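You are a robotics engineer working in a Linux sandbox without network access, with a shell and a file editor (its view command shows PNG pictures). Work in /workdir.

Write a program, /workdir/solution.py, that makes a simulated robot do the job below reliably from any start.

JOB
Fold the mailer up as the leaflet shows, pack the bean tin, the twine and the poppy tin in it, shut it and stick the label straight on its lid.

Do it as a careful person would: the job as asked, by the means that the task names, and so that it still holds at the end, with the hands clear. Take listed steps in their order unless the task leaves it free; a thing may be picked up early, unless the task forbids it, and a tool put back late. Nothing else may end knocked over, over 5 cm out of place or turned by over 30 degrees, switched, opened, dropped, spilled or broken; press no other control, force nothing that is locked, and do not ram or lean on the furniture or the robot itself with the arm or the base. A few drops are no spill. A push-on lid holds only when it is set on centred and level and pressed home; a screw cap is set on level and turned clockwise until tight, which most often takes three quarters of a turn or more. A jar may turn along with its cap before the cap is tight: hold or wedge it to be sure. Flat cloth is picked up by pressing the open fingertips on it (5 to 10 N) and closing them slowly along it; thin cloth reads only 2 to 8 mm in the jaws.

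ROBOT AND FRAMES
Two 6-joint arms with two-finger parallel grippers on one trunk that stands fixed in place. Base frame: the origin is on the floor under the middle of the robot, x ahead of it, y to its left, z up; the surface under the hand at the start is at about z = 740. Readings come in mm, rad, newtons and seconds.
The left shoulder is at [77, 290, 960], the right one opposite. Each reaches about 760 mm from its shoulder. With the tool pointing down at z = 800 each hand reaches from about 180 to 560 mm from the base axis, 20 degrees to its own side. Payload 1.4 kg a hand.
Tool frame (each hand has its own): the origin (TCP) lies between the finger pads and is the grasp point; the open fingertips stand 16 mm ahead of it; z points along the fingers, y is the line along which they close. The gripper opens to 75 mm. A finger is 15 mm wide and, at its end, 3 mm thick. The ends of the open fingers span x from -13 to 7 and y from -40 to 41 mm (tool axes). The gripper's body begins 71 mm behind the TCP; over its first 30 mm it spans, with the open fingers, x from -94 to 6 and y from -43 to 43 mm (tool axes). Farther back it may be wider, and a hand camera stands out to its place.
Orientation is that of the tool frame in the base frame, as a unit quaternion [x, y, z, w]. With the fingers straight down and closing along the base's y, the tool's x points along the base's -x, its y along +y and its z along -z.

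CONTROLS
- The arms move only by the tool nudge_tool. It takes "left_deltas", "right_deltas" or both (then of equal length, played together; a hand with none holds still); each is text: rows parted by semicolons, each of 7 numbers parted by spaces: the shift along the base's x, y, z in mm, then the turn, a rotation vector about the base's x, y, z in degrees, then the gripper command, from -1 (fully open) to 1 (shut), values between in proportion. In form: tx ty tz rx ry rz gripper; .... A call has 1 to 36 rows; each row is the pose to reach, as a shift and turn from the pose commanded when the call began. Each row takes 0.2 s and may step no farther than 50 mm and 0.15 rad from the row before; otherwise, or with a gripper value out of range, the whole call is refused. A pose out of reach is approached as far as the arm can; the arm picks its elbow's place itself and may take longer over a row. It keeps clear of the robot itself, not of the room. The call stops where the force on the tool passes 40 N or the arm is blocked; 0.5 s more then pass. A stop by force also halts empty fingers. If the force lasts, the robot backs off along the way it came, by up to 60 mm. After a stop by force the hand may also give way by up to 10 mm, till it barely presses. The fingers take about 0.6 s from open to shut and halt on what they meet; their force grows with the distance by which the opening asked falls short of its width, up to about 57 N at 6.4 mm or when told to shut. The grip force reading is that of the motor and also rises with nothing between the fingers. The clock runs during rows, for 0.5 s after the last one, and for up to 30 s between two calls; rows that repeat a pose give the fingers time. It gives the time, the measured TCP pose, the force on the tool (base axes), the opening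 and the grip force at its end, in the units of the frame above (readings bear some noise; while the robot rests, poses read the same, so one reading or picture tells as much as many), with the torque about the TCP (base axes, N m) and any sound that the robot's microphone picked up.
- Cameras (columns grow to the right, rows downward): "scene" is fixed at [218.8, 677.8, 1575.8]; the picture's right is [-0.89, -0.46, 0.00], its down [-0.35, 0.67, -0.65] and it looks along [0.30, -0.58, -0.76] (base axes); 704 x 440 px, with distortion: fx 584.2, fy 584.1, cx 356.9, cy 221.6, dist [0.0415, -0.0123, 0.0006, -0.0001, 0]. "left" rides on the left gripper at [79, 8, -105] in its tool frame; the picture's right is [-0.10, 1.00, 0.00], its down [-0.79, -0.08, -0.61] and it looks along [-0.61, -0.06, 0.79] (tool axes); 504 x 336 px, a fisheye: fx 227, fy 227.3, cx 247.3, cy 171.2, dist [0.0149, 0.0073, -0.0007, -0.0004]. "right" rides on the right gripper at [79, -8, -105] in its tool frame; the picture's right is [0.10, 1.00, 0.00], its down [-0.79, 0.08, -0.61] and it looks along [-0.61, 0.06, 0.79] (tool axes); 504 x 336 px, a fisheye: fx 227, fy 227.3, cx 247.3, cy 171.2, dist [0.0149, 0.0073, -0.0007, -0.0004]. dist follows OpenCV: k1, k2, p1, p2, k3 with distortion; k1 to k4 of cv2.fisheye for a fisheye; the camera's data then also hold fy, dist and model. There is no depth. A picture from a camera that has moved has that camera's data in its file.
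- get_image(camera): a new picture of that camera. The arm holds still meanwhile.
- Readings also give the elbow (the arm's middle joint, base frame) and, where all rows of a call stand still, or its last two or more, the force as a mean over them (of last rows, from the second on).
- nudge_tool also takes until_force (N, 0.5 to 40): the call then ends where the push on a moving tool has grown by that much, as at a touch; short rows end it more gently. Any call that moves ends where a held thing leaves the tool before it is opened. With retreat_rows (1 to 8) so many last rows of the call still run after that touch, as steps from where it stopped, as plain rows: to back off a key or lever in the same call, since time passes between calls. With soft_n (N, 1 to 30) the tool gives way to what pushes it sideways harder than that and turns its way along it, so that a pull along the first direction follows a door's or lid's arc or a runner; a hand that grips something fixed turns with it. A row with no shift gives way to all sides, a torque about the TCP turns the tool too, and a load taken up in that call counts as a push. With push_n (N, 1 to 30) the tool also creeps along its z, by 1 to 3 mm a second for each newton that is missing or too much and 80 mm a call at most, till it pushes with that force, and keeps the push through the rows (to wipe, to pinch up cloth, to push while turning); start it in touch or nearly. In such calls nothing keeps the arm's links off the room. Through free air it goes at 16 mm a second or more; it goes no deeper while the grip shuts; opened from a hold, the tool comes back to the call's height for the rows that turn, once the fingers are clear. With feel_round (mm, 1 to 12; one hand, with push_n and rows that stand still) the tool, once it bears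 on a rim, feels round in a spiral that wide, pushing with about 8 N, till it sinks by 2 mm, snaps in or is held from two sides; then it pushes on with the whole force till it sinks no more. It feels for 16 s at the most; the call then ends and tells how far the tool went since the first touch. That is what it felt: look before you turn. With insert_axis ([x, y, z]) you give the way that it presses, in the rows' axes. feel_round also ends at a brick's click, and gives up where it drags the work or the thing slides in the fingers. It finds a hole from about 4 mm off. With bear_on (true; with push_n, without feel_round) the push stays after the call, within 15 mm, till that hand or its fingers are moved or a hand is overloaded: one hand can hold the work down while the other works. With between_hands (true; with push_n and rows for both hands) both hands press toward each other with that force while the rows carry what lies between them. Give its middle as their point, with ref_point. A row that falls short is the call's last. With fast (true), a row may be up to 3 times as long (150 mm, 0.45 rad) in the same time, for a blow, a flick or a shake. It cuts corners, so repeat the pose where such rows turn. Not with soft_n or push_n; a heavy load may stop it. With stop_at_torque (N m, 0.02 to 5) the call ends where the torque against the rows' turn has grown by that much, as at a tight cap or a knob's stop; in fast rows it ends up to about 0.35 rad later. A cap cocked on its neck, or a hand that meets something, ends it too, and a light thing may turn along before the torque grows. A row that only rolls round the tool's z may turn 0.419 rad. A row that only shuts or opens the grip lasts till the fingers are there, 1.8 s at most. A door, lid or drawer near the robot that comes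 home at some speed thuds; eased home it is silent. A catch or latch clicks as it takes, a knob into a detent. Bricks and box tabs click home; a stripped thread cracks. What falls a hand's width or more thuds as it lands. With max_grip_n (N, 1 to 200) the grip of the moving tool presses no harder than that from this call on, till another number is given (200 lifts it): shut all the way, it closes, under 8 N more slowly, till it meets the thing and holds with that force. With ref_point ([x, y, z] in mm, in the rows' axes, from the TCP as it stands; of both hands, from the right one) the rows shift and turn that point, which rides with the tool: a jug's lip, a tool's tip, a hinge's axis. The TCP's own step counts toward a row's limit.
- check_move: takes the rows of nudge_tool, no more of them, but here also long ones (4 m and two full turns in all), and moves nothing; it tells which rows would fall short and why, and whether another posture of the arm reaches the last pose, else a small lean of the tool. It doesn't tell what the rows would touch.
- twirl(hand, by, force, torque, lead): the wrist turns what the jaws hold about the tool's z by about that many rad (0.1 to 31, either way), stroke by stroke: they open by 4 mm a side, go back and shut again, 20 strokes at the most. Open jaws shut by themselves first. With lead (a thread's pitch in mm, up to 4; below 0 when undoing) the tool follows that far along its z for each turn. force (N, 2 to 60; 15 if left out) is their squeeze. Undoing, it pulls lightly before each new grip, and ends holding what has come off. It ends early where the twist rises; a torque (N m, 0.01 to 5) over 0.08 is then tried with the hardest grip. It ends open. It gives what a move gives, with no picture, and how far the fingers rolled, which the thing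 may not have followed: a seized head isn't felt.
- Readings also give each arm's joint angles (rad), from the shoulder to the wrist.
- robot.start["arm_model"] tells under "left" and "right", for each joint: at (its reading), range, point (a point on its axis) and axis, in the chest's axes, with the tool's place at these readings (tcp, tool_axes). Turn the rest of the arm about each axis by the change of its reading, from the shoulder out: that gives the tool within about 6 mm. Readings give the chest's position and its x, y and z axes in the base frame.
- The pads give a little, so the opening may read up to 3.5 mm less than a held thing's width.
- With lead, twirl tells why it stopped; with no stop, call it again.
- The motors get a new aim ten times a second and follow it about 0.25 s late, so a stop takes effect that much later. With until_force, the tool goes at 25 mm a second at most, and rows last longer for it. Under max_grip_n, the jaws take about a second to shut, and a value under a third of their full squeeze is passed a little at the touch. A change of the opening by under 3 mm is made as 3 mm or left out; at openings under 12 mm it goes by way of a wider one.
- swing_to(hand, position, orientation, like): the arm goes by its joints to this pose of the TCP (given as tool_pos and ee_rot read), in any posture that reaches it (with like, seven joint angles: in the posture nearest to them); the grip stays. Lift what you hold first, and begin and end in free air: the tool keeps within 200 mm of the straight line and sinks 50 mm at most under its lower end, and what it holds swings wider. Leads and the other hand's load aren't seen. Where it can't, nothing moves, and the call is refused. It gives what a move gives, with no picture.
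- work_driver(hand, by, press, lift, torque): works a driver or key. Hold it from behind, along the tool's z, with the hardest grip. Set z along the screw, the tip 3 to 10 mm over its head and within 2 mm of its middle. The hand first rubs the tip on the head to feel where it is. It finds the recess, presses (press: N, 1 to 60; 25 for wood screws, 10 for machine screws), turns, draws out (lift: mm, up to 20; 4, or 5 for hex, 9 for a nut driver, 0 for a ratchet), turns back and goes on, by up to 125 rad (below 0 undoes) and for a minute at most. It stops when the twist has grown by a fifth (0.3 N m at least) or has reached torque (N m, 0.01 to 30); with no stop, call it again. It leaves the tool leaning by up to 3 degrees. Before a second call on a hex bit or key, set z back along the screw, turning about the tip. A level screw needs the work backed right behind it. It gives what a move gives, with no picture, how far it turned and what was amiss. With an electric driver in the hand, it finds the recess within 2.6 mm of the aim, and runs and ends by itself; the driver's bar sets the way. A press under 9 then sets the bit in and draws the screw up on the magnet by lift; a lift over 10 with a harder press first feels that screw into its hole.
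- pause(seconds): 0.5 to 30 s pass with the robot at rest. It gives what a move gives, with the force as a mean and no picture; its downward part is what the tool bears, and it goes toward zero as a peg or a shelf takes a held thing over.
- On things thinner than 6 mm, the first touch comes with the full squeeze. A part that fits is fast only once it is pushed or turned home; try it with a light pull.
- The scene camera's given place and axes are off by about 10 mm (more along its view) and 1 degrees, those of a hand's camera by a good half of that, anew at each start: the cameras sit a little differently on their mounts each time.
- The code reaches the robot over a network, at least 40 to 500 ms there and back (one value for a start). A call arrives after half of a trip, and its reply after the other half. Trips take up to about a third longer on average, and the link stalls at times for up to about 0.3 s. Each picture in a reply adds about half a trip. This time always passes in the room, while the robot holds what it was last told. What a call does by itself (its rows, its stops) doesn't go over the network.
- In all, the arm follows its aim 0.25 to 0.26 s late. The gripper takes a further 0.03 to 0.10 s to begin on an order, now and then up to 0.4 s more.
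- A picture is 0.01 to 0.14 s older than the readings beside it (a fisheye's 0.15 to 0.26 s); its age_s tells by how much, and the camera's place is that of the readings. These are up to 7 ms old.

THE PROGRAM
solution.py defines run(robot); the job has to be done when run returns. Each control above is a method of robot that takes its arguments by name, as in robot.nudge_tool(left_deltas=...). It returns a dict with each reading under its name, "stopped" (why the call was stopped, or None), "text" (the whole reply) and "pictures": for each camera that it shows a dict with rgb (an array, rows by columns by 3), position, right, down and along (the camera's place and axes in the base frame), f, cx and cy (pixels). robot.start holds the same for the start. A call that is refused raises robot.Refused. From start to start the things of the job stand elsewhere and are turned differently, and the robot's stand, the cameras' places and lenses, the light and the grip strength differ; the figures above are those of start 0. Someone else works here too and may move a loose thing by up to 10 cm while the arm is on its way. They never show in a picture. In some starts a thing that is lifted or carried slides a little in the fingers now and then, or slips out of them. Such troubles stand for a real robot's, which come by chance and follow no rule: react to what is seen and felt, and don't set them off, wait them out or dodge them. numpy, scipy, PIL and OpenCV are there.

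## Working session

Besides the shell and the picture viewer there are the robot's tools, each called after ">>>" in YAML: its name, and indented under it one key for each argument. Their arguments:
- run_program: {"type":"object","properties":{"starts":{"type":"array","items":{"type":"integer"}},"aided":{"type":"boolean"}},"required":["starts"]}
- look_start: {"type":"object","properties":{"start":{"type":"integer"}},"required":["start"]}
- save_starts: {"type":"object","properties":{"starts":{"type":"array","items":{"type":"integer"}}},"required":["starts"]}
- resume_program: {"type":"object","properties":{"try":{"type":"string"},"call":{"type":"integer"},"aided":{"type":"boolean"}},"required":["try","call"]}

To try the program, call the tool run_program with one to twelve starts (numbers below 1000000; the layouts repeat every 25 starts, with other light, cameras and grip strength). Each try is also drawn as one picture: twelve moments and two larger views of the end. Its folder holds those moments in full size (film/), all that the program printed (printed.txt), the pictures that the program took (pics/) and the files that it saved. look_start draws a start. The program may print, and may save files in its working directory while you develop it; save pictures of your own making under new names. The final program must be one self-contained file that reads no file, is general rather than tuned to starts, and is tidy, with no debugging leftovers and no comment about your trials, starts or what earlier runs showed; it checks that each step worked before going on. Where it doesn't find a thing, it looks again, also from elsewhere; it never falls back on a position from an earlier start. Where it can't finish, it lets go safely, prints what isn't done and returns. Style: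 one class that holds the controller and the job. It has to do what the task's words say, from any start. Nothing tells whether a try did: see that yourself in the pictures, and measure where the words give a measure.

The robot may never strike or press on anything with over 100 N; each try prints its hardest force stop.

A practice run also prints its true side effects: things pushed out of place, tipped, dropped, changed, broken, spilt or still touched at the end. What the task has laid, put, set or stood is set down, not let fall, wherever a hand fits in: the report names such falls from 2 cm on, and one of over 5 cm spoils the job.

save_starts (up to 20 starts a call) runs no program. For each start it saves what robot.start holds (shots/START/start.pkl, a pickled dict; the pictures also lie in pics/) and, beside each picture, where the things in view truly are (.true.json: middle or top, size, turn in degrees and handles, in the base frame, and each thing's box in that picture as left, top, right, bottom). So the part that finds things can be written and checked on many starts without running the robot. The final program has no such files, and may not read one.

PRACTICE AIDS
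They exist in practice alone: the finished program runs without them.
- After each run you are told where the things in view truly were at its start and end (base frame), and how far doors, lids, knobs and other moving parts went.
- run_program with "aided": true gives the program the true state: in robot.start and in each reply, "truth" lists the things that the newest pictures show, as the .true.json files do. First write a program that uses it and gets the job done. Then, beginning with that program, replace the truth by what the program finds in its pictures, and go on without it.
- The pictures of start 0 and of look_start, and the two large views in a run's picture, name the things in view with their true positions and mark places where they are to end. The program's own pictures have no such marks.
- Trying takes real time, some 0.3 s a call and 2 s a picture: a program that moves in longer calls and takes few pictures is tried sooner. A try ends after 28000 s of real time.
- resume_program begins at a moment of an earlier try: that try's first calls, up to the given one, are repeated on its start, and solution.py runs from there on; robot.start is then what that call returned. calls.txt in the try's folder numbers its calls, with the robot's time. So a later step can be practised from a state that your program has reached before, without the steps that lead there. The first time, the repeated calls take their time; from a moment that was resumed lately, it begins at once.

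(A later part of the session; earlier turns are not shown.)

>>> run_program:
  starts: [14,15,39,40,37,3,6,10]
  aided: true

```text
start 14: the program ran to its end; ended at 1686 s after 793 calls; force stops 1, the hardest at 40 N; side effects: none; picture: runs/108_start14/film.png
truly, at the start (base frame, mm): mailer middle [374.0, -34.0, 741.0], turned -86.0 degrees; bean tin middle [539.0, -339.0, 748.0], turned -24.0 degrees; mailer inside top [378.0, -34.0, 743.0], turned -86.0 degrees; twine middle [294.0, -371.0, 749.0], turned 0.0 degrees; poppy tin middle [427.0, -368.0, 748.0], turned -144.0 degrees; label middle [505.0, 222.0, 815.0], turned -86.0 degrees; mailer right inner wall middle [391.0, -247.0, 741.0], turned to 0.0 degrees (shut 90.0, open 0.0); mailer right wall top middle [388.0, -208.0, 741.0], turned to 0.0 degrees (shut 90.0, open 0.0); mailer right front ear middle [288.0, -164.0, 741.0], turned to -0.0 degrees (shut 90.0, open 0.0); mailer right outer wall middle [385.0, -169.0, 741.0], turned to -0.0 degrees (shut 90.0, open 0.0); mailer left inner wall middle [358.0, 179.0, 741.0], turned to 0.0 degrees (shut 90.0, open 0.0); mailer right back ear middle [480.0, -149.0, 741.0], turned to 0.0 degrees (shut 90.0, open 0.0); scrap tray middle [475.0, 540.0, 752.0], turned -90.0 degrees; mailer front wall middle [277.0, -42.0, 741.0], turned to 0.0 degrees (shut 90.0, open 0.0); new foam ring middle [315.0, 650.0, 754.0], turned 0.0 degrees; mailer left wall top middle [361.0, 140.0, 741.0], turned to 0.0 degrees (shut 90.0, open 0.0)
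truly, at the end (base frame, mm): label middle [356.0, -25.0, 814.0], turned -94.0 degrees; mailer right wall top middle [351.0, -127.0, 815.0], turned to 88.2 degrees (shut 90.0, open 0.0); mailer right outer wall middle [351.0, -130.0, 778.0], turned to 89.6 degrees (shut 90.0, open 0.0); mailer right lid wing middle [353.0, -119.0, 785.0], turned to 89.2 degrees (shut 90.0, open 0.0); mailer right inner wall middle [352.0, -123.0, 779.0], turned to 91.3 degrees (shut 90.0, open 0.0); mailer lid middle [359.0, -32.0, 812.0], turned to 91.2 degrees (shut 90.0, open 0.0); mailer front wall middle [297.0, -27.0, 778.0], turned to 89.3 degrees (shut 90.0, open 0.0); mailer tuck flap middle [300.0, -27.0, 777.0], turned to 88.5 degrees (shut 90.0, open 0.0); mailer back wall middle [420.0, -37.0, 778.0], turned to 91.0 degrees (shut 90.0, open 0.0); new foam ring middle [315.0, 650.0, 754.0], turned 0.0 degrees; scrap tray middle [475.0, 540.0, 752.0], turned -90.0 degrees; mailer left wall top middle [367.0, 63.0, 815.0], turned to 80.4 degrees (shut 90.0, open 0.0); mailer left inner wall middle [367.0, 59.0, 780.0], turned to 98.9 degrees (shut 90.0, open 0.0); mailer left outer wall middle [367.0, 66.0, 778.0], turned to 89.7 degrees (shut 90.0, open 0.0); label feeder middle [543.0, 225.0, 777.0], turned -86.0 degrees
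truly, parts that move: mailer right inner wall turns from 90 (shut) to 0 (open) degrees: 0 at the start, 0 to 109.4 on the way, 91.3 at the end; mailer right wall top turns from 90 (shut) to 0 (open) degrees: 0 at the start, -1.7 to 98.3 on the way, 88.2 at the end; mailer right front ear turns from 90 (shut) to 0 (open) degrees: -0 at the start, -0 to 156.2 on the way, 89.6 at the end; mailer right outer wall turns from 90 (shut) to 0 (open) degrees: -0 at the start, -0 to 90.4 on the way, 89.6 at the end; mailer left inner wall turns from 90 (shut) to 0 (open) degrees: 0 at the start, 0 to 109.1 on the way, 98.9 at the end; mailer right back ear turns from 90 (shut) to 0 (open) degrees: 0 at the start, -56.6 to 160.7 on the way, 89.6 at the end; mailer front wall turns from 90 (shut) to 0 (open) degrees: 0 at the start, 0 to 121.1 on the way, 89.3 at the end; mailer left wall top turns from 90 (shut) to 0 (open) degrees: 0 at the start, -5.3 to 98.3 on the way, 80.4 at the end

start 15: the program ran to its end; ended at 1559 s after 727 calls; force stops 0; side effects: none; picture: runs/108_start15/film.png
truly, at the start (base frame, mm): mailer middle [479.0, 32.0, 741.0], turned 147.0 degrees; bean tin middle [572.0, -301.0, 748.0], turned -137.0 degrees; mailer inside top [476.0, 29.0, 743.0], turned 147.0 degrees; twine middle [748.0, -407.0, 749.0], turned 10.0 degrees; poppy tin middle [473.0, -449.0, 748.0], turned -24.0 degrees; label middle [604.0, 260.0, 815.0], turned -92.0 degrees; new foam ring middle [415.0, 600.0, 754.0], turned 0.0 degrees; scrap tray middle [575.0, 490.0, 752.0], turned -90.0 degrees; mailer right front ear middle [428.0, 180.0, 741.0], turned to -0.0 degrees (shut 90.0, open 0.0); mailer right inner wall middle [298.0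, 148.0, 741.0], turned to -0.0 degrees (shut 90.0, open 0.0); label feeder middle [642.0, 258.0, 777.0], turned -92.0 degrees; mailer right wall top middle [331.0, 126.0, 741.0], turned to -0.0 degrees (shut 90.0, open 0.0); cat fountain bowl middle [545.0, 750.0, 789.0], turned -90.0 degrees; clogged foam ring middle [675.0, 610.0, 754.0], turned 0.0 degrees; mailer right outer wall middle [365.0, 105.0, 741.0], turned to -0.0 degrees (shut 90.0, open 0.0); mailer tuck flap middle [324.0, -210.0, 741.0], turned to -0.0 degrees (shut 90.0, open 0.0)
truly, at the end (base frame, mm): label middle [356.0, -38.0, 814.0], turned -92.0 degrees; mailer right wall top middle [350.0, -133.0, 815.0], turned to 89.4 degrees (shut 90.0, open 0.0); mailer right lid wing middle [351.0, -126.0, 785.0], turned to 89.2 degrees (shut 90.0, open 0.0); mailer right outer wall middle [350.0, -137.0, 778.0], turned to 89.6 degrees (shut 90.0, open 0.0); mailer right inner wall middle [350.0, -130.0, 779.0], turned to 90.0 degrees (shut 90.0, open 0.0); mailer lid middle [354.0, -38.0, 812.0], turned to 91.2 degrees (shut 90.0, open 0.0); mailer front wall middle [292.0, -36.0, 778.0], turned to 89.3 degrees (shut 90.0, open 0.0); new foam ring middle [415.0, 600.0, 754.0], turned 0.0 degrees; mailer left wall top middle [357.0, 57.0, 815.0], turned to 80.7 degrees (shut 90.0, open 0.0); mailer left inner wall middle [357.0, 53.0, 780.0], turned to 98.6 degrees (shut 90.0, open 0.0); mailer left outer wall middle [357.0, 60.0, 778.0], turned to 89.7 degrees (shut 90.0, open 0.0); scrap tray middle [575.0, 490.0, 752.0], turned -90.0 degrees
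truly, parts that move: mailer right front ear turns from 90 (shut) to 0 (open) degrees: -0 at the start, -0 to 89.6 on the way, 89.6 at the end; mailer right inner wall turns from 90 (shut) to 0 (open) degrees: -0 at the start, -0 to 99 on the way, 90 at the end; mailer right wall top turns from 90 (shut) to 0 (open) degrees: -0 at the start, -0 to 89.7 on the way, 89.4 at the end; mailer right outer wall turns from 90 (shut) to 0 (open) degrees: -0 at the start, -0 to 89.7 on the way, 89.6 at the end; mailer tuck flap turns from 90 (shut) to 0 (open) degrees: -0 at the start, -0 to 138 on the way, 88.4 at the end; mailer front wall turns from 90 (shut) to 0 (open) degrees: 0 at the start, 0 to 89.4 on the way, 89.3 at the end; mailer lid turns from 90 (shut) to 0 (open) degrees: -0 at the start, -2.5 to 91.5 on the way, 91.2 at the end; mailer right lid wing turns from 90 (shut) to 0 (open) degrees: 0 at the start, 0 to 151.3 on the way, 89.2 at the end

start 39: the program ran to its end; ended at 1452 s after 747 calls; force stops 0; side effects: none; picture: runs/108_start39/film.png
truly, at the start (base frame, mm): mailer middle [374.0, -34.0, 741.0], turned -86.0 degrees; bean tin middle [539.0, -339.0, 748.0], turned -24.0 degrees; mailer inside top [378.0, -34.0, 743.0], turned -86.0 degrees; twine middle [294.0, -371.0, 749.0], turned 0.0 degrees; poppy tin middle [427.0, -368.0, 748.0], turned -144.0 degrees; label middle [505.0, 222.0, 815.0], turned -86.0 degrees; mailer front wall middle [277.0, -42.0, 741.0], turned to 0.0 degrees (shut 90.0, open 0.0); mailer left front ear middle [268.0, 81.0, 741.0], turned to -0.0 degrees (shut 90.0, open 0.0); mailer left outer wall middle [364.0, 101.0, 741.0], turned to 0.0 degrees (shut 90.0, open 0.0);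 mailer left wall top middle [361.0, 140.0, 741.0], turned to 0.0 degrees (shut 90.0, open 0.0); mailer right front ear middle [288.0, -164.0, 741.0], turned to -0.0 degrees (shut 90.0, open 0.0); mailer left inner wall middle [358.0, 179.0, 741.0], turned to 0.0 degrees (shut 90.0, open 0.0); mailer back wall middle [472.0, -26.0, 741.0], turned to -0.0 degrees (shut 90.0, open 0.0); mailer left back ear middle [461.0, 96.0, 741.0], turned to 0.0 degrees (shut 90.0, open 0.0); mailer right outer wall middle [385.0, -169.0, 741.0], turned to -0.0 degrees (shut 90.0, open 0.0); mailer right wall top middle [388.0, -208.0, 741.0], turned to 0.0 degrees (shut 90.0, open 0.0)
truly, at the end (base frame, mm): label middle [364.0, -27.0, 814.0], turned -92.0 degrees; mailer right wall top middle [361.0, -123.0, 815.0], turned to 80.1 degrees (shut 90.0, open 0.0); mailer right outer wall middle [361.0, -126.0, 778.0], turned to 89.7 degrees (shut 90.0, open 0.0); mailer right inner wall middle [361.0, -119.0, 780.0], turned to 99.3 degrees (shut 90.0, open 0.0); mailer lid middle [364.0, -28.0, 812.0], turned to 91.2 degrees (shut 90.0, open 0.0); mailer front wall middle [302.0, -26.0, 778.0], turned to 89.3 degrees (shut 90.0, open 0.0); mailer tuck flap middle [305.0, -26.0, 777.0], turned to 88.5 degrees (shut 90.0, open 0.0); new foam ring middle [315.0, 650.0, 754.0], turned 0.0 degrees; scrap tray middle [475.0, 540.0, 752.0], turned -90.0 degrees; mailer left wall top middle [367.0, 67.0, 815.0], turned to 80.7 degrees (shut 90.0, open 0.0); mailer left inner wall middle [367.0, 64.0, 780.0], turned to 98.6 degrees (shut 90.0, open 0.0); mailer left outer wall middle [367.0, 71.0, 778.0], turned to 89.7 degrees (shut 90.0, open 0.0); label feeder middle [543.0, 225.0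, 777.0], turned -86.0 degrees
truly, parts that move: mailer front wall turns from 90 (shut) to 0 (open) degrees: 0 at the start, 0 to 129.2 on the way, 89.3 at the end; mailer left front ear turns from 90 (shut) to 0 (open) degrees: -0 at the start, -0 to 156.8 on the way, 89.6 at the end; mailer left outer wall turns from 90 (shut) to 0 (open) degrees: 0 at the start, -0.8 to 90.4 on the way, 89.7 at the end; mailer left wall top turns from 90 (shut) to 0 (open) degrees: 0 at the start, -5.2 to 80.7 on the way, 80.7 at the end; mailer right front ear turns from 90 (shut) to 0 (open) degrees: -0 at the start, -0 to 157.6 on the way, 89.6 at the end; mailer left inner wall turns from 90 (shut) to 0 (open) degrees: 0 at the start, 0 to 113 on the way, 98.6 at the end; mailer back wall turns from 90 (shut) to 0 (open) degrees: -0 at the start, -0 to 155 on the way, 91 at the end; mailer left back ear turns from 90 (shut) to 0 (open) degrees: 0 at the start, -26 to 171.4 on the way, 89.6 at the end

start 40: the program ran to its end; ended at 1935 s after 804 calls; force stops 0; side effects: none; picture: runs/108_start40/film.png
truly, at the start (base frame, mm): mailer middle [479.0, 32.0, 741.0], turned 147.0 degrees; bean tin middle [572.0, -301.0, 748.0], turned -137.0 degrees; mailer inside top [476.0, 29.0, 743.0], turned 147.0 degrees; twine middle [748.0, -407.0, 749.0], turned 10.0 degrees; poppy tin middle [473.0, -449.0, 748.0], turned -24.0 degrees; label middle [604.0, 260.0, 815.0], turned -92.0 degrees; new foam ring middle [415.0, 600.0, 754.0], turned 0.0 degrees; scrap tray middle [575.0, 490.0, 752.0], turned -90.0 degrees; mailer right front ear middle [428.0, 180.0, 741.0], turned to -0.0 degrees (shut 90.0, open 0.0); mailer right inner wall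 middle [298.0, 148.0, 741.0], turned to -0.0 degrees (shut 90.0, open 0.0); label feeder middle [642.0, 258.0, 777.0], turned -92.0 degrees; mailer right wall top middle [331.0, 126.0, 741.0], turned to -0.0 degrees (shut 90.0, open 0.0); mailer tuck flap middle [324.0, -210.0, 741.0], turned to -0.0 degrees (shut 90.0, open 0.0); cat fountain bowl middle [545.0, 750.0, 789.0], turned -90.0 degrees; mailer right outer wall middle [365.0, 105.0, 741.0], turned to -0.0 degrees (shut 90.0, open 0.0); clogged foam ring middle [675.0, 610.0, 754.0], turned 0.0 degrees
truly, at the end (base frame, mm): label middle [378.0, -32.0, 814.0], turned -95.0 degrees; mailer right wall top middle [363.0, -131.0, 815.0], turned to 80.1 degrees (shut 90.0, open 0.0); mailer right outer wall middle [363.0, -135.0, 778.0], turned to 89.7 degrees (shut 90.0, open 0.0); mailer right inner wall middle [364.0, -128.0, 780.0], turned to 99.2 degrees (shut 90.0, open 0.0); mailer lid middle [373.0, -37.0, 812.0], turned to 91.2 degrees (shut 90.0, open 0.0); mailer front wall middle [312.0, -31.0, 778.0], turned to 89.3 degrees (shut 90.0, open 0.0); mailer back wall middle [434.0, -43.0, 778.0], turned to 91.0 degrees (shut 90.0, open 0.0); new foam ring middle [415.0, 600.0, 754.0], turned 0.0 degrees; mailer left wall top middle [383.0, 58.0, 815.0], turned to 79.7 degrees (shut 90.0, open 0.0); mailer left inner wall middle [382.0, 54.0, 780.0], turned to 99.6 degrees (shut 90.0, open 0.0); mailer left outer wall middle [383.0, 61.0, 778.0], turned to 89.7 degrees (shut 90.0, open 0.0); scrap tray middle [575.0, 490.0, 752.0], turned -90.0 degrees
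truly, parts that move: mailer right front ear turns from 90 (shut) to 0 (open) degrees: -0 at the start, -0 to 89.6 on the way, 89.6 at the end; mailer right inner wall turns from 90 (shut) to 0 (open) degrees: -0 at the start, -0 to 99.4 on the way, 99.2 at the end; mailer right wall top turns from 90 (shut) to 0 (open) degrees: -0 at the start, -0 to 80.1 on the way, 80.1 at the end; mailer tuck flap turns from 90 (shut) to 0 (open) degrees: -0 at the start, -0 to 139.5 on the way, 88.5 at the end; mailer right outer wall turns from 90 (shut) to 0 (open) degrees: -0 at the start, -0 to 89.7 on the way, 89.7 at the end; mailer lid turns from 90 (shut) to 0 (open) degrees: -0 at the start, -3.2 to 91.2 on the way, 91.2 at the end; mailer right lid wing turns from 90 (shut) to 0 (open) degrees: 0 at the start, 0 to 172 on the way, 92.8 at the end; mailer back wall turns from 90 (shut) to 0 (open) degrees: -0 at the start, -0 to 91.1 on the way, 91 at the end

start 37: the program ran to its end; ended at 1643 s after 712 calls; force stops 0; side effects: none; picture: runs/108_start37/film.png
truly, at the start (base frame, mm): mailer middle [410.0, -110.0, 741.0], turned -88.0 degrees; bean tin middle [542.0, -328.0, 748.0], turned 78.0 degrees; mailer inside top [414.0, -110.0, 743.0], turned -88.0 degrees; twine middle [484.0, -429.0, 749.0], turned -5.0 degrees; poppy tin middle [294.0, -391.0, 748.0], turned -119.0 degrees; label middle [453.0, 305.0, 815.0], turned -69.0 degrees; mailer left front ear middle [309.0, 8.0, 741.0], turned to 0.0 degrees (shut 90.0, open 0.0); mailer left outer wall middle [405.0, 24.0, 742.0], turned to 0.0 degrees (shut 90.0, open 0.0); mailer left wall top middle [403.0, 64.0, 742.0], turned to 0.0 degrees (shut 90.0, open 0.0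); mailer front wall middle [312.0, -114.0, 741.0], turned to 0.0 degrees (shut 90.0, open 0.0); mailer left inner wall middle [402.0, 103.0, 742.0], turned to 0.0 degrees (shut 90.0, open 0.0); mailer right front ear middle [318.0, -237.0, 741.0], turned to -0.0 degrees (shut 90.0, open 0.0); mailer right inner wall middle [419.0, -324.0, 742.0], turned to 0.0 degrees (shut 90.0, open 0.0); mailer right wall top middle [417.0, -285.0, 741.0], turned to 0.0 degrees (shut 90.0, open 0.0); mailer right outer wall middle [415.0, -245.0, 741.0], turned to 0.0 degrees (shut 90.0, open 0.0); mailer left back ear middle [502.0, 16.0, 741.0], turned to 0.0 degrees (shut 90.0, open 0.0)
truly, at the end (base frame, mm): label middle [389.0, -29.0, 814.0], turned -90.0 degrees; mailer right wall top middle [386.0, -127.0, 815.0], turned to 80.9 degrees (shut 90.0, open 0.0); mailer right outer wall middle [386.0, -130.0, 778.0], turned to 89.7 degrees (shut 90.0, open 0.0); mailer right inner wall middle [386.0, -123.0, 780.0], turned to 98.5 degrees (shut 90.0, open 0.0); mailer lid middle [387.0, -32.0, 812.0], turned to 91.1 degrees (shut 90.0, open 0.0); mailer front wall middle [325.0, -31.0, 778.0], turned to 89.3 degrees (shut 90.0, open 0.0); mailer tuck flap middle [328.0, -31.0, 777.0], turned to 88.6 degrees (shut 90.0, open 0.0); new foam ring middle [315.0, 600.0, 754.0], turned 0.0 degrees; label feeder middle [488.0, 318.0, 777.0], turned -69.0 degrees; scrap tray middle [475.0, 490.0, 752.0], turned -90.0 degrees; mailer left wall top middle [387.0, 63.0, 815.0], turned to 79.9 degrees (shut 90.0, open 0.0); mailer left inner wall middle [387.0, 60.0, 780.0], turned to 99.4 degrees (shut 90.0, open 0.0); mailer left outer wall middle [387.0, 67.0, 778.0], turned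 to 89.7 degrees (shut 90.0, open 0.0); clogged foam ring middle [575.0, 610.0, 754.0], turned 0.0 degrees; cat fountain bowl middle [445.0, 750.0, 789.0], turned -90.0 degrees
truly, parts that move: mailer left front ear turns from 90 (shut) to 0 (open) degrees: 0 at the start, 0 to 157.4 on the way, 89.6 at the end; mailer left outer wall turns from 90 (shut) to 0 (open) degrees: 0 at the start, -1 to 90.4 on the way, 89.7 at the end; mailer left wall top turns from 90 (shut) to 0 (open) degrees: 0 at the start, -5.5 to 98.3 on the way, 79.9 at the end; mailer front wall turns from 90 (shut) to 0 (open) degrees: 0 at the start, 0 to 120.1 on the way, 89.3 at the end; mailer left inner wall turns from 90 (shut) to 0 (open) degrees: 0 at the start, 0 to 109.8 on the way, 99.4 at the end; mailer right front ear turns from 90 (shut) to 0 (open) degrees: -0 at the start, -0 to 157 on the way, 89.6 at the end; mailer right inner wall turns from 90 (shut) to 0 (open) degrees: 0 at the start, 0 to 109.7 on the way, 98.5 at the end; mailer right wall top turns from 90 (shut) to 0 (open) degrees: 0 at the start, -1.3 to 98.4 on the way, 80.9 at the end

start 3: the program ran to its end; ended at 1172 s after 582 calls; force stops 0; side effects: none; picture: runs/108_start3/film.png
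truly, at the start (base frame, mm): mailer middle [322.0, 20.0, 741.0], turned -127.0 degrees; bean tin middle [364.0, -285.0, 748.0], turned 19.0 degrees; mailer inside top [325.0, 18.0, 743.0], turned -127.0 degrees; twine middle [456.0, -355.0, 749.0], turned 100.0 degrees; poppy tin middle [564.0, -319.0, 748.0], turned -44.0 degrees; label middle [476.0, 386.0, 815.0], turned -126.0 degrees; mailer front wall middle [244.0, 79.0, 741.0], turned to 0.0 degrees (shut 90.0, open 0.0); mailer left front ear middle [318.0, 176.0, 741.0], turned to -0.0 degrees (shut 90.0, open 0.0); mailer right front ear middle [172.0, -21.0, 741.0], turned to -0.0 degrees (shut 90.0, open 0.0); mailer left outer wall middle [403.0, 129.0, 741.0], turned to 0.0 degrees (shut 90.0, open 0.0); mailer right outer wall middle [242.0, -88.0, 741.0], turned to -0.0 degrees (shut 90.0, open 0.0); mailer left wall top middle [426.0, 161.0, 741.0], turned to 0.0 degrees (shut 90.0, open 0.0); mailer back wall middle [401.0, -38.0, 741.0], turned to -0.0 degrees (shut 90.0, open 0.0); mailer right wall top middle [218.0, -120.0, 741.0], turned to 0.0 degrees (shut 90.0, open 0.0); mailer left back ear middle [473.0, 61.0, 741.0], turned to 0.0 degrees (shut 90.0, open 0.0); mailer left inner wall middle [450.0, 192.0, 741.0], turned to 0.0 degrees (shut 90.0, open 0.0)
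truly, at the end (base frame, mm): mailer middle [395.0, -43.0, 741.0], turned -91.0 degrees; bean tin middle [494.0, -275.0, 748.0], turned -3.0 degrees; mailer inside top [399.0, -43.0, 743.0], turned -91.0 degrees; twine middle [494.0, -360.0, 749.0], turned 26.0 degrees; poppy tin middle [564.0, -319.0, 748.0], turned -44.0 degrees; label middle [476.0, 386.0, 815.0], turned -126.0 degrees; mailer right lid wing middle [456.0, -158.0, 875.0], turned to 0.2 degrees (shut 90.0, open 0.0); mailer left lid wing middle [460.0, 70.0, 875.0], turned to -0.0 degrees (shut 90.0, open 0.0); mailer left wall top middle [396.0, 52.0, 815.0], turned to 80.0 degrees (shut 90.0, open 0.0); mailer tuck flap middle [459.0, -44.0, 967.0], turned to 0.6 degrees (shut 90.0, open 0.0); mailer left front ear middle [362.0, 53.0, 777.0], turned to 89.6 degrees (shut 90.0, open 0.0); mailer left outer wall middle [396.0, 55.0, 778.0], turned to 89.7 degrees (shut 90.0, open 0.0); mailer left inner wall middle [396.0, 48.0, 780.0], turned to 99.4 degrees (shut 90.0, open 0.0); mailer right wall top middle [393.0, -138.0, 815.0], turned to 81.5 degrees (shut 90.0, open 0.0); mailer left back ear middle [430.0, 52.0, 777.0], turned to 89.6 degrees (shut 90.0, open 0.0); mailer lid middle [458.0, -44.0, 874.0], turned to 0.0 degrees (shut 90.0, open 0.0)
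truly, parts that move: mailer front wall turns from 90 (shut) to 0 (open) degrees: 0 at the start, 0 to 129.3 on the way, 88.9 at the end; mailer left front ear turns from 90 (shut) to 0 (open) degrees: -0 at the start, -0 to 157.9 on the way, 89.6 at the end; mailer right front ear turns from 90 (shut) to 0 (open) degrees: -0 at the start, -0 to 155.7 on the way, 89.6 at the end; mailer left outer wall turns from 90 (shut) to 0 (open) degrees: 0 at the start, -0.9 to 90.4 on the way, 89.7 at the end; mailer right outer wall turns from 90 (shut) to 0 (open) degrees: -0 at the start, -0 to 90.4 on the way, 89.7 at the end; mailer left wall top turns from 90 (shut) to 0 (open) degrees: 0 at the start, -5.3 to 98.5 on the way, 80 at the end; mailer back wall turns from 90 (shut) to 0 (open) degrees: -0 at the start, -0 to 152.9 on the way, 89.1 at the end; mailer right wall top turns from 90 (shut) to 0 (open) degrees: 0 at the start, -0.7 to 98.4 on the way, 81.5 at the end
Setback in packing: the bean tin does not show clearly.
Setback in packing: the bean tin does not show clearly.
Not done: packing, the wings, shutting the lid, laying the label, pressing the label on.

start 6: the program ran to its end; ended at 1447 s after 652 calls; force stops 0; side effects: none; picture: runs/108_start6/film.png
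truly, at the start (base frame, mm): mailer middle [394.0, -23.0, 741.0], turned -72.0 degrees; bean tin middle [582.0, -199.0, 748.0], turned 139.0 degrees; mailer inside top [398.0, -21.0, 743.0], turned -72.0 degrees; twine middle [496.0, -333.0, 749.0], turned -149.0 degrees; poppy tin middle [727.0, -262.0, 748.0], turned -112.0 degrees; label middle [597.0, 300.0, 815.0], turned -78.0 degrees; mailer left inner wall middle [326.0, 180.0, 741.0], turned to 0.0 degrees (shut 90.0, open 0.0); new foam ring middle [365.0, 700.0, 754.0], turned 0.0 degrees; scrap tray middle [525.0, 590.0, 752.0], turned -90.0 degrees; mailer left wall top middle [339.0, 143.0, 741.0], turned to 0.0 degrees (shut 90.0, open 0.0); mailer left outer wall middle [351.0, 105.0, 741.0], turned to 0.0 degrees (shut 90.0, open 0.0); mailer left back ear middle [447.0, 124.0, 741.0], turned to 0.0 degrees (shut 90.0, open 0.0); label feeder middle [634.0, 308.0, 777.0], turned -78.0 degrees; mailer left front ear middle [264.0, 63.0, 741.0], turned to -0.0 degrees (shut 90.0, open 0.0); mailer left lid wing middle [542.0, 147.0, 741.0], turned to 0.0 degrees (shut 90.0, open 0.0); mailer right front ear middle [341.0, -170.0, 741.0], turned to -0.0 degrees (shut 90.0, open 0.0)
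truly, at the end (base frame, mm): label middle [371.0, -26.0, 814.0], turned -87.0 degrees; mailer right wall top middle [377.0, -121.0, 815.0], turned to 81.0 degrees (shut 90.0, open 0.0); mailer right outer wall middle [377.0, -124.0, 778.0], turned to 89.7 degrees (shut 90.0, open 0.0); mailer right inner wall middle [377.0, -117.0, 780.0], turned to 98.4 degrees (shut 90.0, open 0.0); mailer lid middle [373.0, -26.0, 812.0], turned to 91.2 degrees (shut 90.0, open 0.0); mailer front wall middle [311.0, -28.0, 778.0], turned to 89.3 degrees (shut 90.0, open 0.0); mailer back wall middle [434.0, -24.0, 778.0], turned to 91.0 degrees (shut 90.0, open 0.0); mailer left wall top middle [369.0, 69.0, 815.0], turned to 81.1 degrees (shut 90.0, open 0.0); mailer left lid wing middle [371.0, 60.0, 785.0], turned to 92.5 degrees (shut 90.0, open 0.0); mailer left inner wall middle [369.0, 65.0, 780.0], turned to 98.3 degrees (shut 90.0, open 0.0); mailer left outer wall middle [369.0, 72.0, 778.0], turned to 89.7 degrees (shut 90.0, open 0.0); new foam ring middle [365.0, 700.0, 754.0], turned 0.0 degrees; scrap tray middle [525.0, 590.0, 752.0], turned -90.0 degrees
truly, parts that move: mailer left inner wall turns from 90 (shut) to 0 (open) degrees: 0 at the start, 0 to 113.4 on the way, 98.3 at the end; mailer left wall top turns from 90 (shut) to 0 (open) degrees: 0 at the start, -5.4 to 98.3 on the way, 81.1 at the end; mailer left outer wall turns from 90 (shut) to 0 (open) degrees: 0 at the start, -1 to 90.4 on the way, 89.7 at the end; mailer left back ear turns from 90 (shut) to 0 (open) degrees: 0 at the start, -31.9 to 172 on the way, 89.6 at the end; mailer left front ear turns from 90 (shut) to 0 (open) degrees: -0 at the start, -0 to 155.2 on the way, 89.6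 at the end; mailer left lid wing turns from 90 (shut) to 0 (open) degrees: 0 at the start, -1.6 to 172 on the way, 92.5 at the end; mailer right front ear turns from 90 (shut) to 0 (open) degrees: -0 at the start, -0 to 156.5 on the way, 89.6 at the end; mailer right inner wall turns from 90 (shut) to 0 (open) degrees: 0 at the start, 0 to 113.3 on the way, 98.4 at the end

start 10: the program ran to its end; ended at 1389 s after 694 calls; force stops 0; side effects: none; picture: runs/108_start10/film.png
truly, at the start (base frame, mm): mailer middle [423.0, 41.0, 741.0], turned -91.0 degrees; bean tin middle [364.0, -299.0, 748.0], turned -119.0 degrees; mailer inside top [427.0, 41.0, 743.0], turned -91.0 degrees; twine middle [490.0, -283.0, 749.0], turned 148.0 degrees; poppy tin middle [539.0, -181.0, 748.0], turned -108.0 degrees; label middle [574.0, 404.0, 815.0], turned -80.0 degrees; mailer right inner wall middle [420.0, -173.0, 741.0], turned to 0.0 degrees (shut 90.0, open 0.0); mailer right wall top middle [421.0, -134.0, 741.0], turned to 0.0 degrees (shut 90.0, open 0.0); mailer right outer wall middle [421.0, -94.0, 741.0], turned to 0.0 degrees (shut 90.0, open 0.0); mailer front wall middle [325.0, 42.0, 741.0], turned to 0.0 degrees (shut 90.0, open 0.0); mailer right front ear middle [325.0, -81.0, 741.0], turned to -0.0 degrees (shut 90.0, open 0.0); mailer left front ear middle [327.0, 165.0, 741.0], turned to -0.0 degrees (shut 90.0, open 0.0); mailer right back ear middle [518.0, -83.0, 741.0], turned to 0.0 degrees (shut 90.0, open 0.0); mailer left outer wall middle [424.0, 176.0, 741.0], turned to 0.0 degrees (shut 90.0, open 0.0); mailer left wall top middle [425.0, 216.0, 741.0], turned to 0.0 degrees (shut 90.0, open 0.0); mailer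 left inner wall middle [425.0, 255.0, 741.0], turned to 0.0 degrees (shut 90.0, open 0.0)
truly, at the end (base frame, mm): label middle [359.0, -31.0, 814.0], turned -88.0 degrees; mailer right wall top middle [360.0, -123.0, 815.0], turned to 80.2 degrees (shut 90.0, open 0.0); mailer right outer wall middle [360.0, -126.0, 778.0], turned to 89.7 degrees (shut 90.0, open 0.0); mailer right inner wall middle [360.0, -119.0, 780.0], turned to 99.1 degrees (shut 90.0, open 0.0); mailer lid middle [358.0, -27.0, 812.0], turned to 91.1 degrees (shut 90.0, open 0.0); mailer front wall middle [295.0, -29.0, 778.0], turned to 89.4 degrees (shut 90.0, open 0.0); mailer tuck flap middle [298.0, -29.0, 777.0], turned to 88.5 degrees (shut 90.0, open 0.0); mailer back wall middle [418.0, -26.0, 778.0], turned to 91.0 degrees (shut 90.0, open 0.0); mailer left wall top middle [355.0, 68.0, 815.0], turned to 80.8 degrees (shut 90.0, open 0.0); mailer left inner wall middle [355.0, 64.0, 780.0], turned to 98.5 degrees (shut 90.0, open 0.0); mailer left outer wall middle [355.0, 71.0, 778.0], turned to 89.7 degrees (shut 90.0, open 0.0); new foam ring middle [415.0, 700.0, 754.0], turned 0.0 degrees; label feeder middle [604.0, 409.0, 777.0], turned -76.0 degrees; scrap tray middle [575.0, 590.0, 752.0], turned -90.0 degrees
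truly, parts that move: mailer right inner wall turns from 90 (shut) to 0 (open) degrees: 0 at the start, 0 to 107.7 on the way, 99.1 at the end; mailer right wall top turns from 90 (shut) to 0 (open) degrees: 0 at the start, -0.7 to 98.2 on the way, 80.2 at the end; mailer right outer wall turns from 90 (shut) to 0 (open) degrees: 0 at the start, 0 to 90.4 on the way, 89.7 at the end; mailer front wall turns from 90 (shut) to 0 (open) degrees: 0 at the start, -0.1 to 131.4 on the way, 89.4 at the end; mailer right front ear turns from 90 (shut) to 0 (open) degrees: -0 at the start, -0 to 156 on the way, 89.6 at the end; mailer left front ear turns from 90 (shut) to 0 (open) degrees: -0 at the start, -0 to 157.5 on the way, 89.6 at the end; mailer right back ear turns from 90 (shut) to 0 (open) degrees: 0 at the start, -36.4 to 156.2 on the way, 89.6 at the end; mailer left outer wall turns from 90 (shut) to 0 (open) degrees: 0 at the start, -0.8 to 90.4 on the way, 89.7 at the end
```

```bash
cd /workdir; grep -n "spot\|SETBACK\|MARK" runs/108_start3/dbg.txt | cut -c1-220; cat src/p5_goods.py
```

```text
8:65 spot bean tin scene (array([ 367.3, -281.6]), 21, np.float64(2.9)) err (array([ 0.3, -1.8]), 2)
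9:66 spot twine scene (array([ 432.3, -435.2]), -62, np.float64(39.2)) err (array([-27.8, -86.7]), 18)
10:68 spot twine right (array([ 458.7, -349.4]), -89, np.float64(1.3)) err (array([-1.3, -1. ]), -9)
11:69 spot poppy tin scene (array([ 565.2, -310. ]), -43, np.float64(3.6)) err (array([-2.3,  0.9]), 1)
12:71 spot poppy tin right (array([ 565.1, -314. ]), -44, np.float64(1.6)) err (array([-2.4, -3.1]), 0)
13:72 spot label scene (array([469. , 392.1]), -35, np.float64(1.4)) err (array([-0.2, -0.7]), 1)
14:75 spot bean tin right (array([ 365.6, -280.9]), 20, np.float64(1.1)) err (array([-1.5, -1.1]), 1)
16:83 spot twine right (array([ 459.2, -349.5]), 84, np.float64(1.0)) err (array([-0.9, -1. ]), -16)
27:MARK prepare call 193 real 349
50:MARK break_creases call 303 real 567
57:MARK raise_front_wall call 322 real 613
68:MARK raise_back_wall call 342 real 679
94:MARK fold_ears call 410 real 992
116:MARK roll_right_wall call 450 real 1201
146:MARK roll_left_wall call 509 real 1434
147:511 spot bean tin right (array([ 530.8, -268.9]), 87, np.float64(14.8)) err (array([33.3, -1. ]), -90)
148:513 spot bean tin scene (array([ 478.8, -271.9]), -79, np.float64(7.3)) err (array([-18.7,  -3.9]), -76)
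149:515 spot bean tin right (array([ 497., -266.]), -1, np.float64(3.3)) err (array([-0.5,  2. ]), 2)
150:517 spot bean tin right (array([ 528.3, -268.7]), 87, np.float64(15.0)) err (array([30.8, -0.7]), -90)
151:519 spot bean tin scene (array([ 479.1, -271.7]), -81, np.float64(7.2)) err (array([-18.4,  -3.7]), -78)
152:521 spot bean tin right (array([ 497.6, -265.5]), -1, np.float64(3.0)) err (array([0.1, 2.4]), 2)
153:523 spot bean tin right (array([ 525.3, -269.5]), 87, np.float64(14.9)) err (array([27.8, -1.5]), 90)
154:525 spot bean tin scene (array([ 479.2, -271.5]), -81, np.float64(7.1)) err (array([-18.3,  -3.5]), -78)
155:527 spot bean tin right (array([ 494.8, -266.6]), -1, np.float64(3.0)) err (array([-2.7,  1.4]), 2)
156:529 spot bean tin right (array([ 526.5, -269. ]), 87, np.float64(14.9)) err (array([29. , -1.1]), -90)
157:531 spot bean tin scene (array([ 479.8, -271.5]), -81, np.float64(7.0)) err (array([-17.7,  -3.5]), -78)
158:533 spot bean tin right (array([ 496.7, -265.8]), -1, np.float64(3.1)) err (array([-0.8,  2.2]), 2)
159:535 spot bean tin right (array([ 526.6, -267.7]), 87, np.float64(14.9)) err (array([29.1,  0.2]), -90)
160:537 spot bean tin scene (array([ 480.1, -271.3]), -81, np.float64(6.9)) err (array([-17.4,  -3.3]), -78)
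161:539 spot bean tin right (array([ 498.1, -265.4]), -1, np.float64(3.2)) err (array([0.6, 2.5]), 2)
162:SETBACK RuntimeError: the bean tin does not show clearly ['carry_out', 'pack', 'until', '<lambda>', 'put_in', 'pick', 'hover']
164:550 spot bean tin right (array([ 530.9, -268.8]), 87, np.float64(15.0)) err (array([33.4, -0.9]), -90)
165:552 spot bean tin scene (array([ 480.4, -271.3]), -77, np.float64(6.9)) err (array([-17.1,  -3.3]), -74)
166:554 spot bean tin right (array([ 495.8, -265.6]), 1, np.float64(3.2)) err (array([-1.7,  2.3]), 4)
167:556 spot bean tin right (array([ 528.8, -269.2]), 87, np.float64(14.9)) err (array([31.3, -1.3]), -90)
168:558 spot bean tin scene (array([ 480.2, -271.5]), -75, np.float64(7.0)) err (array([-17.3,  -3.5]), -72)
169:560 spot bean tin right (array([ 496. , -265.1]), -1, np.float64(3.1)) err (array([-1.5,  2.9]), 2)
170:562 spot bean tin right (array([ 528.9, -265.9]), 89, np.float64(15.6)) err (array([31.4,  2.1]), -88)
171:564 spot bean tin scene (array([ 479.8, -271.2]), -79, np.float64(6.9)) err (array([-17.7,  -3.2]), -76)
172:566 spot bean tin right (array([ 496.9, -265. ]), -1, np.float64(3.0)) err (array([-0.6,  2.9]), 2)
173:568 spot bean tin right (array([ 528.1, -269.5]), 85, np.float64(15.0)) err (array([30.6, -1.5]), 88)
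174:570 spot bean tin scene (array([ 479.6, -271.5]), -77, np.float64(7.1)) err (array([-17.9,  -3.5]), -74)
175:572 spot bean tin right (array([ 497.5, -265.4]), -1, np.float64(3.1)) err (array([0. , 2.6]), 2)
176:574 spot bean tin right (array([ 529.9, -269.3]), 87, np.float64(14.8)) err (array([32.4, -1.4]), -90)
177:576 spot bean tin scene (array([ 479.6, -271.6]), -79, np.float64(7.1)) err (array([-17.9,  -3.7]), -76)
178:578 spot bean tin right (array([ 497.1, -264.2]), -1, np.float64(3.0)) err (array([-0.4,  3.8]), 2)
179:SETBACK RuntimeError: the bean tin does not show clearly ['carry_out', 'pack', 'until', '<lambda>', 'put_in', 'pick', 'hover']
    # ------------------------------------------------------------ finding the goods and the label

    def spot(self, view, name):
        """The best match for a thing in a picture, or None."""
        mask, sure = colour_of(view, name)
        if name == 'twine':
            card = np.zeros(mask.shape, np.uint8)
            lines = sight_lines(view, np.c_[columns, rows])
            card[rows, columns] = np.isfinite(depths(panel_frames(self.state), view.eye, lines)).any(0)
            mask &= cv2.dilate(card, np.ones((9, 9), np.uint8)) == 0
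        fits = []
        for contour in blobs(mask, sure & mask):
            fit = fit_shape(view, contour, GOODS.get(name, LABEL))
            x, y, _ = fit.place
            sides = (150, 580) if name == 'label' else (self.table.right - 60, 330)
            if self.table.near - 30 < x < self.table.far + 70 and sides[0] < y < sides[1] and (x < self.table.far or y < -200):
                fits.append(fit)
        return min(fits, key=lambda fit: fit.miss, default=None)

    def search(self, name, tolerance=14):
        """Look for a thing with the scene camera, then from above its side of the table; False if it is not found."""
        hand = 'left' if name == 'label' else 'right'
        best = self.spot(self.see('scene'), name)
        for place in sorted(OVERLOOKS, key=lambda place: abs(place[0] - best.place[0]) if best else 0):
            if best is None or best.miss > 3.3:
                seen = self.spot(self.overlook(hand, *place), name)
                best = min(filter(None, (best, seen)), key=lambda fit: fit.miss, default=None)
        if best is None or best.miss > tolerance:
            return False
        self.things[name] = best
        return True

    def find(self, name):
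        if not self.search(name):
            raise RuntimeError(f'the {name} is not found')

    def footprint(self, name, margin=0):
        thing, shape = self.things[name], GOODS.get(name, FEEDER)
        corners = cv2.convexHull(np.float32(shape[:, :2]))[:, 0]
        corners = corners * (1 + margin / np.abs(corners).max(0))
        return corners @ yawed(thing.yaw)[:2, :2].T + thing.place[:2]

    def distance_map(self, without, outlines=()):
        """For each place on the table, the distance to the mailer, the other goods and these outlines."""
        return distances([*panel_outlines(self.state), *outlines, *(self.footprint(name) for name in self.things if name != without)])

    # ------------------------------------------------------------ handling the goods

    def grasp(self, name, pitches):
        """Tool axes for taking a thing across its width, or None if it is out of reach or hemmed in."""
        thing = self.things[name]
        others = [np.float32(self.footprint(other)) for other in self.things if other != name]
        others += [np.float32(outline[:, :2]) for outline in panel_outlines(self.state) if outline[:, 2].max() > TABLE + 25]
        for pitch in pitches:
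            choices = []
            for yaw in range(-105, 106, 15) if name == 'twine' else (thing.yaw - 180, thing.yaw, thing.yaw + 180):
                turn = yawed(yaw) @ leaning((pitch, 0, 0))
                tip = thing.place + 4 * UP
                margin = min(reach_margin('right', tip - turn[:, 2] * back, turn) for back in (0, 110))
                room = min((-cv2.pointPolygonTest(other, (tip + turn[:, 1] * k)[:2].tolist(), True)
                            for other in others for k in (-37, 37)), default=99)
                corners = tip + (HAND_CORNERS - TIP) @ turn.T
                if margin > 0.04 and room > 5 and corners[:, 0].min() > TRUNK_FRONT + 10:
                    choices.append((min(margin, 0.4) + min(room, 30) / 100, yaw, turn))
            if choices:
                return max(choices)[2]
        return None

    def drag_pose(self, name):
        """Tool axes with which the shut fingertips reach the top of a thing."""
        return reaching('right', [self.things[name].place + 8 * UP], 90)[1]

    def hover(self, name, pitches):
        """Stand over a thing till the hand's camera confirms its place; gives the grasp, if there is one."""
        for _ in range(5):
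            before, grasp = self.things[name], self.grasp(name, pitches)
            turn = self.drag_pose(name) if grasp is None else grasp
            self.travel('right', before.place + 25 * UP - 100 * turn[:, 2], turn, FULL_GAP)
            seen = self.spot(self.see('right'), name)
            if seen is None or seen.miss > 8:
                self.rise('right', 220)
                self.find(name)
                continue
            self.things[name] = seen
            if np.linalg.norm(seen.place - before.place) < 12 and (name == 'twine' or abs(wrapped(seen.yaw - before.yaw, 180)) < 12):
                return self.grasp(name, pitches)
        raise RuntimeError(f'the {name} does not show clearly')

    def free_place(self, name, outlines, cost):
        """The best place within easy reach where a thing is clear of all else."""
        points = map_points()
        x, y = points[..., 0], points[..., 1]
        reach = np.linalg.norm(points[..., :2] - shoulder('right')[:2], axis=-1)
        allowed = ((reach > 250) & (reach < 528) & (y < -60) & (y > self.table.right + 40)
                   & (x > max(self.table.near + 45, 290)) & (x < self.table.far - 50))
        crowding = np.maximum(0, 48 - self.distance_map(name, outlines))
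        return points.reshape(-1, 3)[np.where(allowed, cost(points) + 30 * crowding, np.inf).argmin()]

    def draw_nearer(self, name):
        """Slide a thing to a free place nearer by with the fingertips on its top."""
        start, turn = self.things[name].place, self.drag_pose(name)
        free = self.distance_map(name)

        def cost(points):
            passing = [on_map(free, (start + (points - start) * part) @ [1, 1j, 0]) for part in (0.3, 0.5, 0.75)]
            return (np.linalg.norm(points - [430, -320, TABLE], axis=-1) + 0.5 * np.linalg.norm(points - start, axis=-1)
                    + 6 * np.maximum(0, 40 - np.min(passing, axis=0)))

        goal, top = self.free_place(name, [], cost), GOODS[name][:, 2].max() * UP
        touch = level(heading(start - shoulder('right'))) * (-14 if name == 'twine' else 0) + top
        self.travel('right', start + touch + 25 * UP - 45 * turn[:, 2], turn, 0)
        self.glide('right', dict(tip=start + touch + 12 * UP), dict(tip=start + touch, pace=4))
        self.slide('right', goal + touch, turn, 9)
        self.rise('right', 90)
        self.things[name].place = goal

    def holding(self):
        return 40 < self.opening('right') < 60

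    def pick(self, name, pitches):
        """Take a thing by its sides and lift it."""
        for _ in range(7):
            turn = self.hover(name, pitches)
            if turn is None:
                self.draw_nearer(name)
                continue
            tip = self.things[name].place + 4 * UP
            self.glide('right', dict(tip=tip + 45 * UP, turn=turn, pace=20), dict(tip=tip + 22 * UP, pace=6), {})
            drift = (self.pose('right')[0] - self.arms['right'].goal[0]) * [0.6, 0.6, 0]
            self.glide('right', dict(tip=tip - drift, pace=4), dict(gap=0, rows=6), max_grip_n=22)
            if self.holding():
                self.glide('right', dict(tip=tip + 38 * UP))
            if self.holding():
                self.carried = name, turn
                return
            self.glide('right', dict(gap=FULL_GAP, rows=4), dict(tip=tip + 60 * UP), max_grip_n=200)
        raise RuntimeError(f'the {name} cannot be picked up')

    def set_aside(self, outlines=()):
        """Set the thing in the hand down at a free place; False if it is lost on the way and had to be found again."""
        (name, turn), self.carried = self.carried, None
        goal = self.free_place(name, outlines, lambda points: np.linalg.norm(points - [560, -380, TABLE], axis=-1))
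        above = np.r_[goal[:2], self.arms['right'].goal[0][2]]
        self.glide('right', dict(tip=above, turn=yawed(-heading(turn[:, 2])) @ turn, pace=20))
        if self.holding():
            self.glide('right', dict(tip=goal + 12 * UP, pace=6), dict(tip=goal + 2 * UP, pace=3), dict(load=-2 * UP, rows=2))
            self.things[name] = Record(place=goal, yaw=0)
        lost = not self.holding()
        self.glide('right', dict(gap=68, rows=4), dict(load=NO_PUSH), dict(tip=goal + 60 * UP, pace=15), max_grip_n=200)
        if lost:
            self.rise('right', 220)
            self.find(name)
        return not lost

    def clear_away(self, outlines):
        """Set the goods that lie within these outlines, or awkwardly, down beside them."""
        zone, settled = drawn(outlines), []
        for _ in range(8):
            in_the_way = [name for name in GOODS if name not in settled
                          and ((drawn([self.footprint(name, 4)]) & zone).any() or self.grasp(name, [12]) is None)]
            if not in_the_way:
                return
            name = min(in_the_way, key=lambda name: np.linalg.norm(self.things[name].place - shoulder('right')))
            self.pick(name, (16, 23, 30))
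            settled += [name] * self.set_aside(outlines)
        raise RuntimeError('the goods cannot be cleared away')
```

```bash
cd /workdir/src; cat off.py; sed -n '/^def colour_of/,/^def fit_shape/p' p2_vision.py; sed -n '/^def fit_shape/,/^$/p' p2_vision.py; python3 - <<'E'
import pickle,sys
sys.path.insert(0,'.')
E
ls ../runs/108_start3/pics | tail -50 | head -12
```

```text
import pickle,json,glob,time,sys
exec(open('/workdir/src/job.py').read())
np.set_printoptions(precision=1,suppress=True,linewidth=200)
class Fake:
    Refused=ValueError
    def __init__(s,start): s.start=start
    def get_image(s,camera): return s.start
def colour_of(view, name):
    """The pixels that may have the colour of a thing, and those that surely have."""
    red, blue = view.over_red, view.over_blue
    if name == 'bean tin':
        by_poppy_tin = cv2.dilate(np.uint8(colour_of(view, 'poppy tin')[1]), np.ones((15, 15), np.uint8))
        strength = -(red + 0.6 * blue) / 0.13 * (blue > -0.12) * (by_poppy_tin == 0)
    elif name == 'poppy tin':
        strength = -blue / 0.1 * (red < -0.02)
    elif name == 'twine':
        strength = red / 0.18 * (blue > 0.12)
    else:
        strength = 2. * ((np.abs(red) < 0.1) & (np.abs(blue) < 0.1) & (view.bright > 140) | (view.bright > 240))
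    strength = strength * (view.bright > 18) * view.usable
    return strength > 1, strength > 1.9


def blobs(mask, sure):
    """The border pixels of each patch in a mask that has sure pixels; small gaps do not part a patch."""
    mask, square = np.uint8(mask), np.ones((3, 3), np.uint8)
    patches = cv2.connectedComponents(cv2.dilate(mask, square))[1]
    rows, columns = np.nonzero(mask - cv2.erode(mask, square))
    borders = [np.c_[columns, rows][patches[rows, columns] == k] for k in np.flatnonzero(np.bincount(patches[sure]) > 15)]
    return [border.astype(float) for border in borders if len(border) > 35]


def fit_shape(view, contour, shape):
def fit_shape(view, contour, shape):
    """Place and yaw of a convex shape on the table that fills a contour, and by how much it may miss."""
    height = TABLE + shape[:, 2].max()
    outline = onto_level(view, sight_lines(view, contour), height)
    extents = (outline @ COMPASS.T).max(0)
    place, yaw = np.r_[(outline.min(0) + outline.max(0)) / 2, TABLE], 0
    for span in (90, 8, 1.5):
        trials = []
        for angle in yaw + np.linspace(-span, span, 19):
            corners = onto_level(view, place + shape @ yawed(angle).T - view.eye, height)
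            gaps = extents - (corners @ COMPASS.T).max(0)
            shift = 2 * gaps @ COMPASS / len(COMPASS)
            trials.append((np.std(gaps - COMPASS @ shift), angle, gaps.mean(), shift))
        miss, yaw, excess, shift = min(trials, key=lambda trial: trial[0])
        place[:2] += shift
    pixel = np.sum((place - view.eye) ** 2) / (view.eye[2] - height) / view.lens['f']
    return Record(place=place, yaw=wrapped(yaw, 180), miss=np.linalg.norm([miss, excess / 2, 0.6 * pixel]))

568_right.json
568_right.png
570_right.json
570_right.png
572_scene.json
572_scene.png
574_right.json
574_right.png
576_right.json
576_right.png
578_scene.json
578_scene.png
```

```bash
cd /workdir/src; cat redo.py; cat x9.py
```

```text
# redo.py RUN [look numbers]: re-fit logged looks offline; overlay in /tmp/a.png (yellow fit, red truth)
exec(open('/workdir/src/off.py').read())
from PIL import Image
def short(k): return k.replace('left ', 'L').replace('right ', 'R').replace('front_ear', 'fe').replace('back_ear', 'be')
def load(run):
    d = glob.glob(f'/workdir/runs/{run}*')[0]; V, L = pickle.load(open(d + '/log.pkl', 'rb'))
    P = sorted(glob.glob(d + '/pics/*.png'), key=lambda p: int(p.split('/')[-1].split('_')[0])); P = P[len(P) - (max(v['index'] for v in V) + 1):]
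    return d, {v['index']: v for v in V}, L, P
def view(v, P):
    rgb = np.array(Image.open(P[v['index']]).convert('RGB')); assert v['camera'] in P[v['index']]
    w = Record(**{k: v[k] for k in ('camera', 'lens', 'eye', 'axes', 'doubt', 'arms')}, **colour_layers(rgb, v['cast'] if v['cast'] is not None else 0), rgb=rgb)
    w.usable = usable_part(w); return w
def truth(look, V):
    t = {}
    for i in range(max(0, look['views'][0] - 3), look['views'][0]): t.update({k: x for k, x in V[i]['fresh'].items() if 0})
    for i in look['views']: t.update(V[i]['fresh'])
    return {k: x for k, x in t.items() if k in SLOT}
def draw(views, states, out='/tmp/a.png'):
    ims = []
    for w in views:
        im = w.rgb.copy()
        for st, col in zip(states, ((255, 0, 0), (255, 255, 0))):
            for p in project(w, silhouette(w, panel_frames(st))[1]): cv2.circle(im, tuple(np.int32(p)), 1, col, -1)
        ims.append(cv2.resize(im, (int(im.shape[1] * 336 / im.shape[0]), 336)))
    return np.hstack(ims)
J = MailerJob.__new__(MailerJob); J.locked = {}
def refit(look, V, P, views=None):
    views = views or [view(V[i], P) for i in look['views']]; J.state = look['prior'].copy(); J.locked = look.get('locked', {}); return views, J.estimate(views, look['unsure'])
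if __name__ == '__main__':
    d, V, L, P = load(sys.argv[1]); rows = []
    for n, look in enumerate(L):
        call = V[look['views'][-1]]['call']
        if len(sys.argv) > 2 and str(call) not in sys.argv[2:]: continue
        views, fit = refit(look, V, P); t = truth(look, V); st = fit.state.copy()
        for k, x in t.items(): st[SLOT[k]] = x
        print(call, fit.found, '%.2f' % fit.share, ' '.join('%s%+.0f' % (short(k), fit.state[SLOT[k]] - x) for k, x in t.items() if abs(fit.state[SLOT[k]] - x) > 2.5), '|', ' '.join('%s=%.0f' % (short(k), fit.state[SLOT[k]]) for k in look['unsure']))
        if len(sys.argv) > 2: rows.append(draw(views, [st, fit.state]))
    if rows: Image.fromarray(np.vstack(rows[-3:])).save('/tmp/a.png')
exec(open('/workdir/src/off.py').read())
S={int(f.split('/')[-2]):pickle.load(open(f,'rb')) for f in glob.glob('/workdir/shots/*/start.pkl')}
NEAR={0:264,1:264,2:172,3:208,4:260,5:208,6:264,7:316,8:220,9:210,10:330,11:208}
for s,st in sorted(S.items()):
    if len(sys.argv)>1 and str(s) not in sys.argv: continue
    j=json.load(open(glob.glob(f'/workdir/shots/{s}/pics/*scene.true.json')[0])); T={t['name']:t for t in (j['things'] if isinstance(j,dict) else j)}
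    J=MailerJob(Fake(st)); view=J.see('scene'); view.doubt=(15,0.025)
    state = search_table(view, flat_state(400, 0, 0), range(-180, 180, 5))
    fit = fit_edges([view], state, np.r_[20, 20, 0, 0, 0, 5, np.zeros(len(PARTS))], (12, 8, 5, 3, 3))
    m=T['mailer']; J.state=flat_state(*m['centre'][:2],m['yaw']+90)
    out=[s,np.round(view.eye),'cast',None if J.casts['scene'] is None else np.round(100*J.casts['scene']),fit.found,'%.2f'%fit.share,np.round(fit.state[:2]-m['centre'][:2]),round(wrapped(fit.state[5]-m['yaw']-90))]
    f=J.measure_blank(view); v=corrected(view,f.camera); J.table=Record(near=NEAR[s%25],right=-430,far=NEAR[s%25]+510)
    for n in (*GOODS,'label'):
        g=J.spot(v,n); e=None if not(g and n in T) else np.linalg.norm(g.place[:2]-T[n]['centre'][:2])
        out+=['|',n[0],'-' if g is None else 'm%.1f'%g.miss, '' if e is None else 'e%.0f'%e, '' if n in T else 'hid', 'FALSE' if g and g.miss<5 and (e is None or e>15) else '']
    if fit.share<0.85 or fit.found<110 or "FALSE" in [o for o in out if isinstance(o,str)] or J.casts["scene"] is None or abs(out[7])>3: print(*[o for o in out if not(isinstance(o,str) and o=='')])
```

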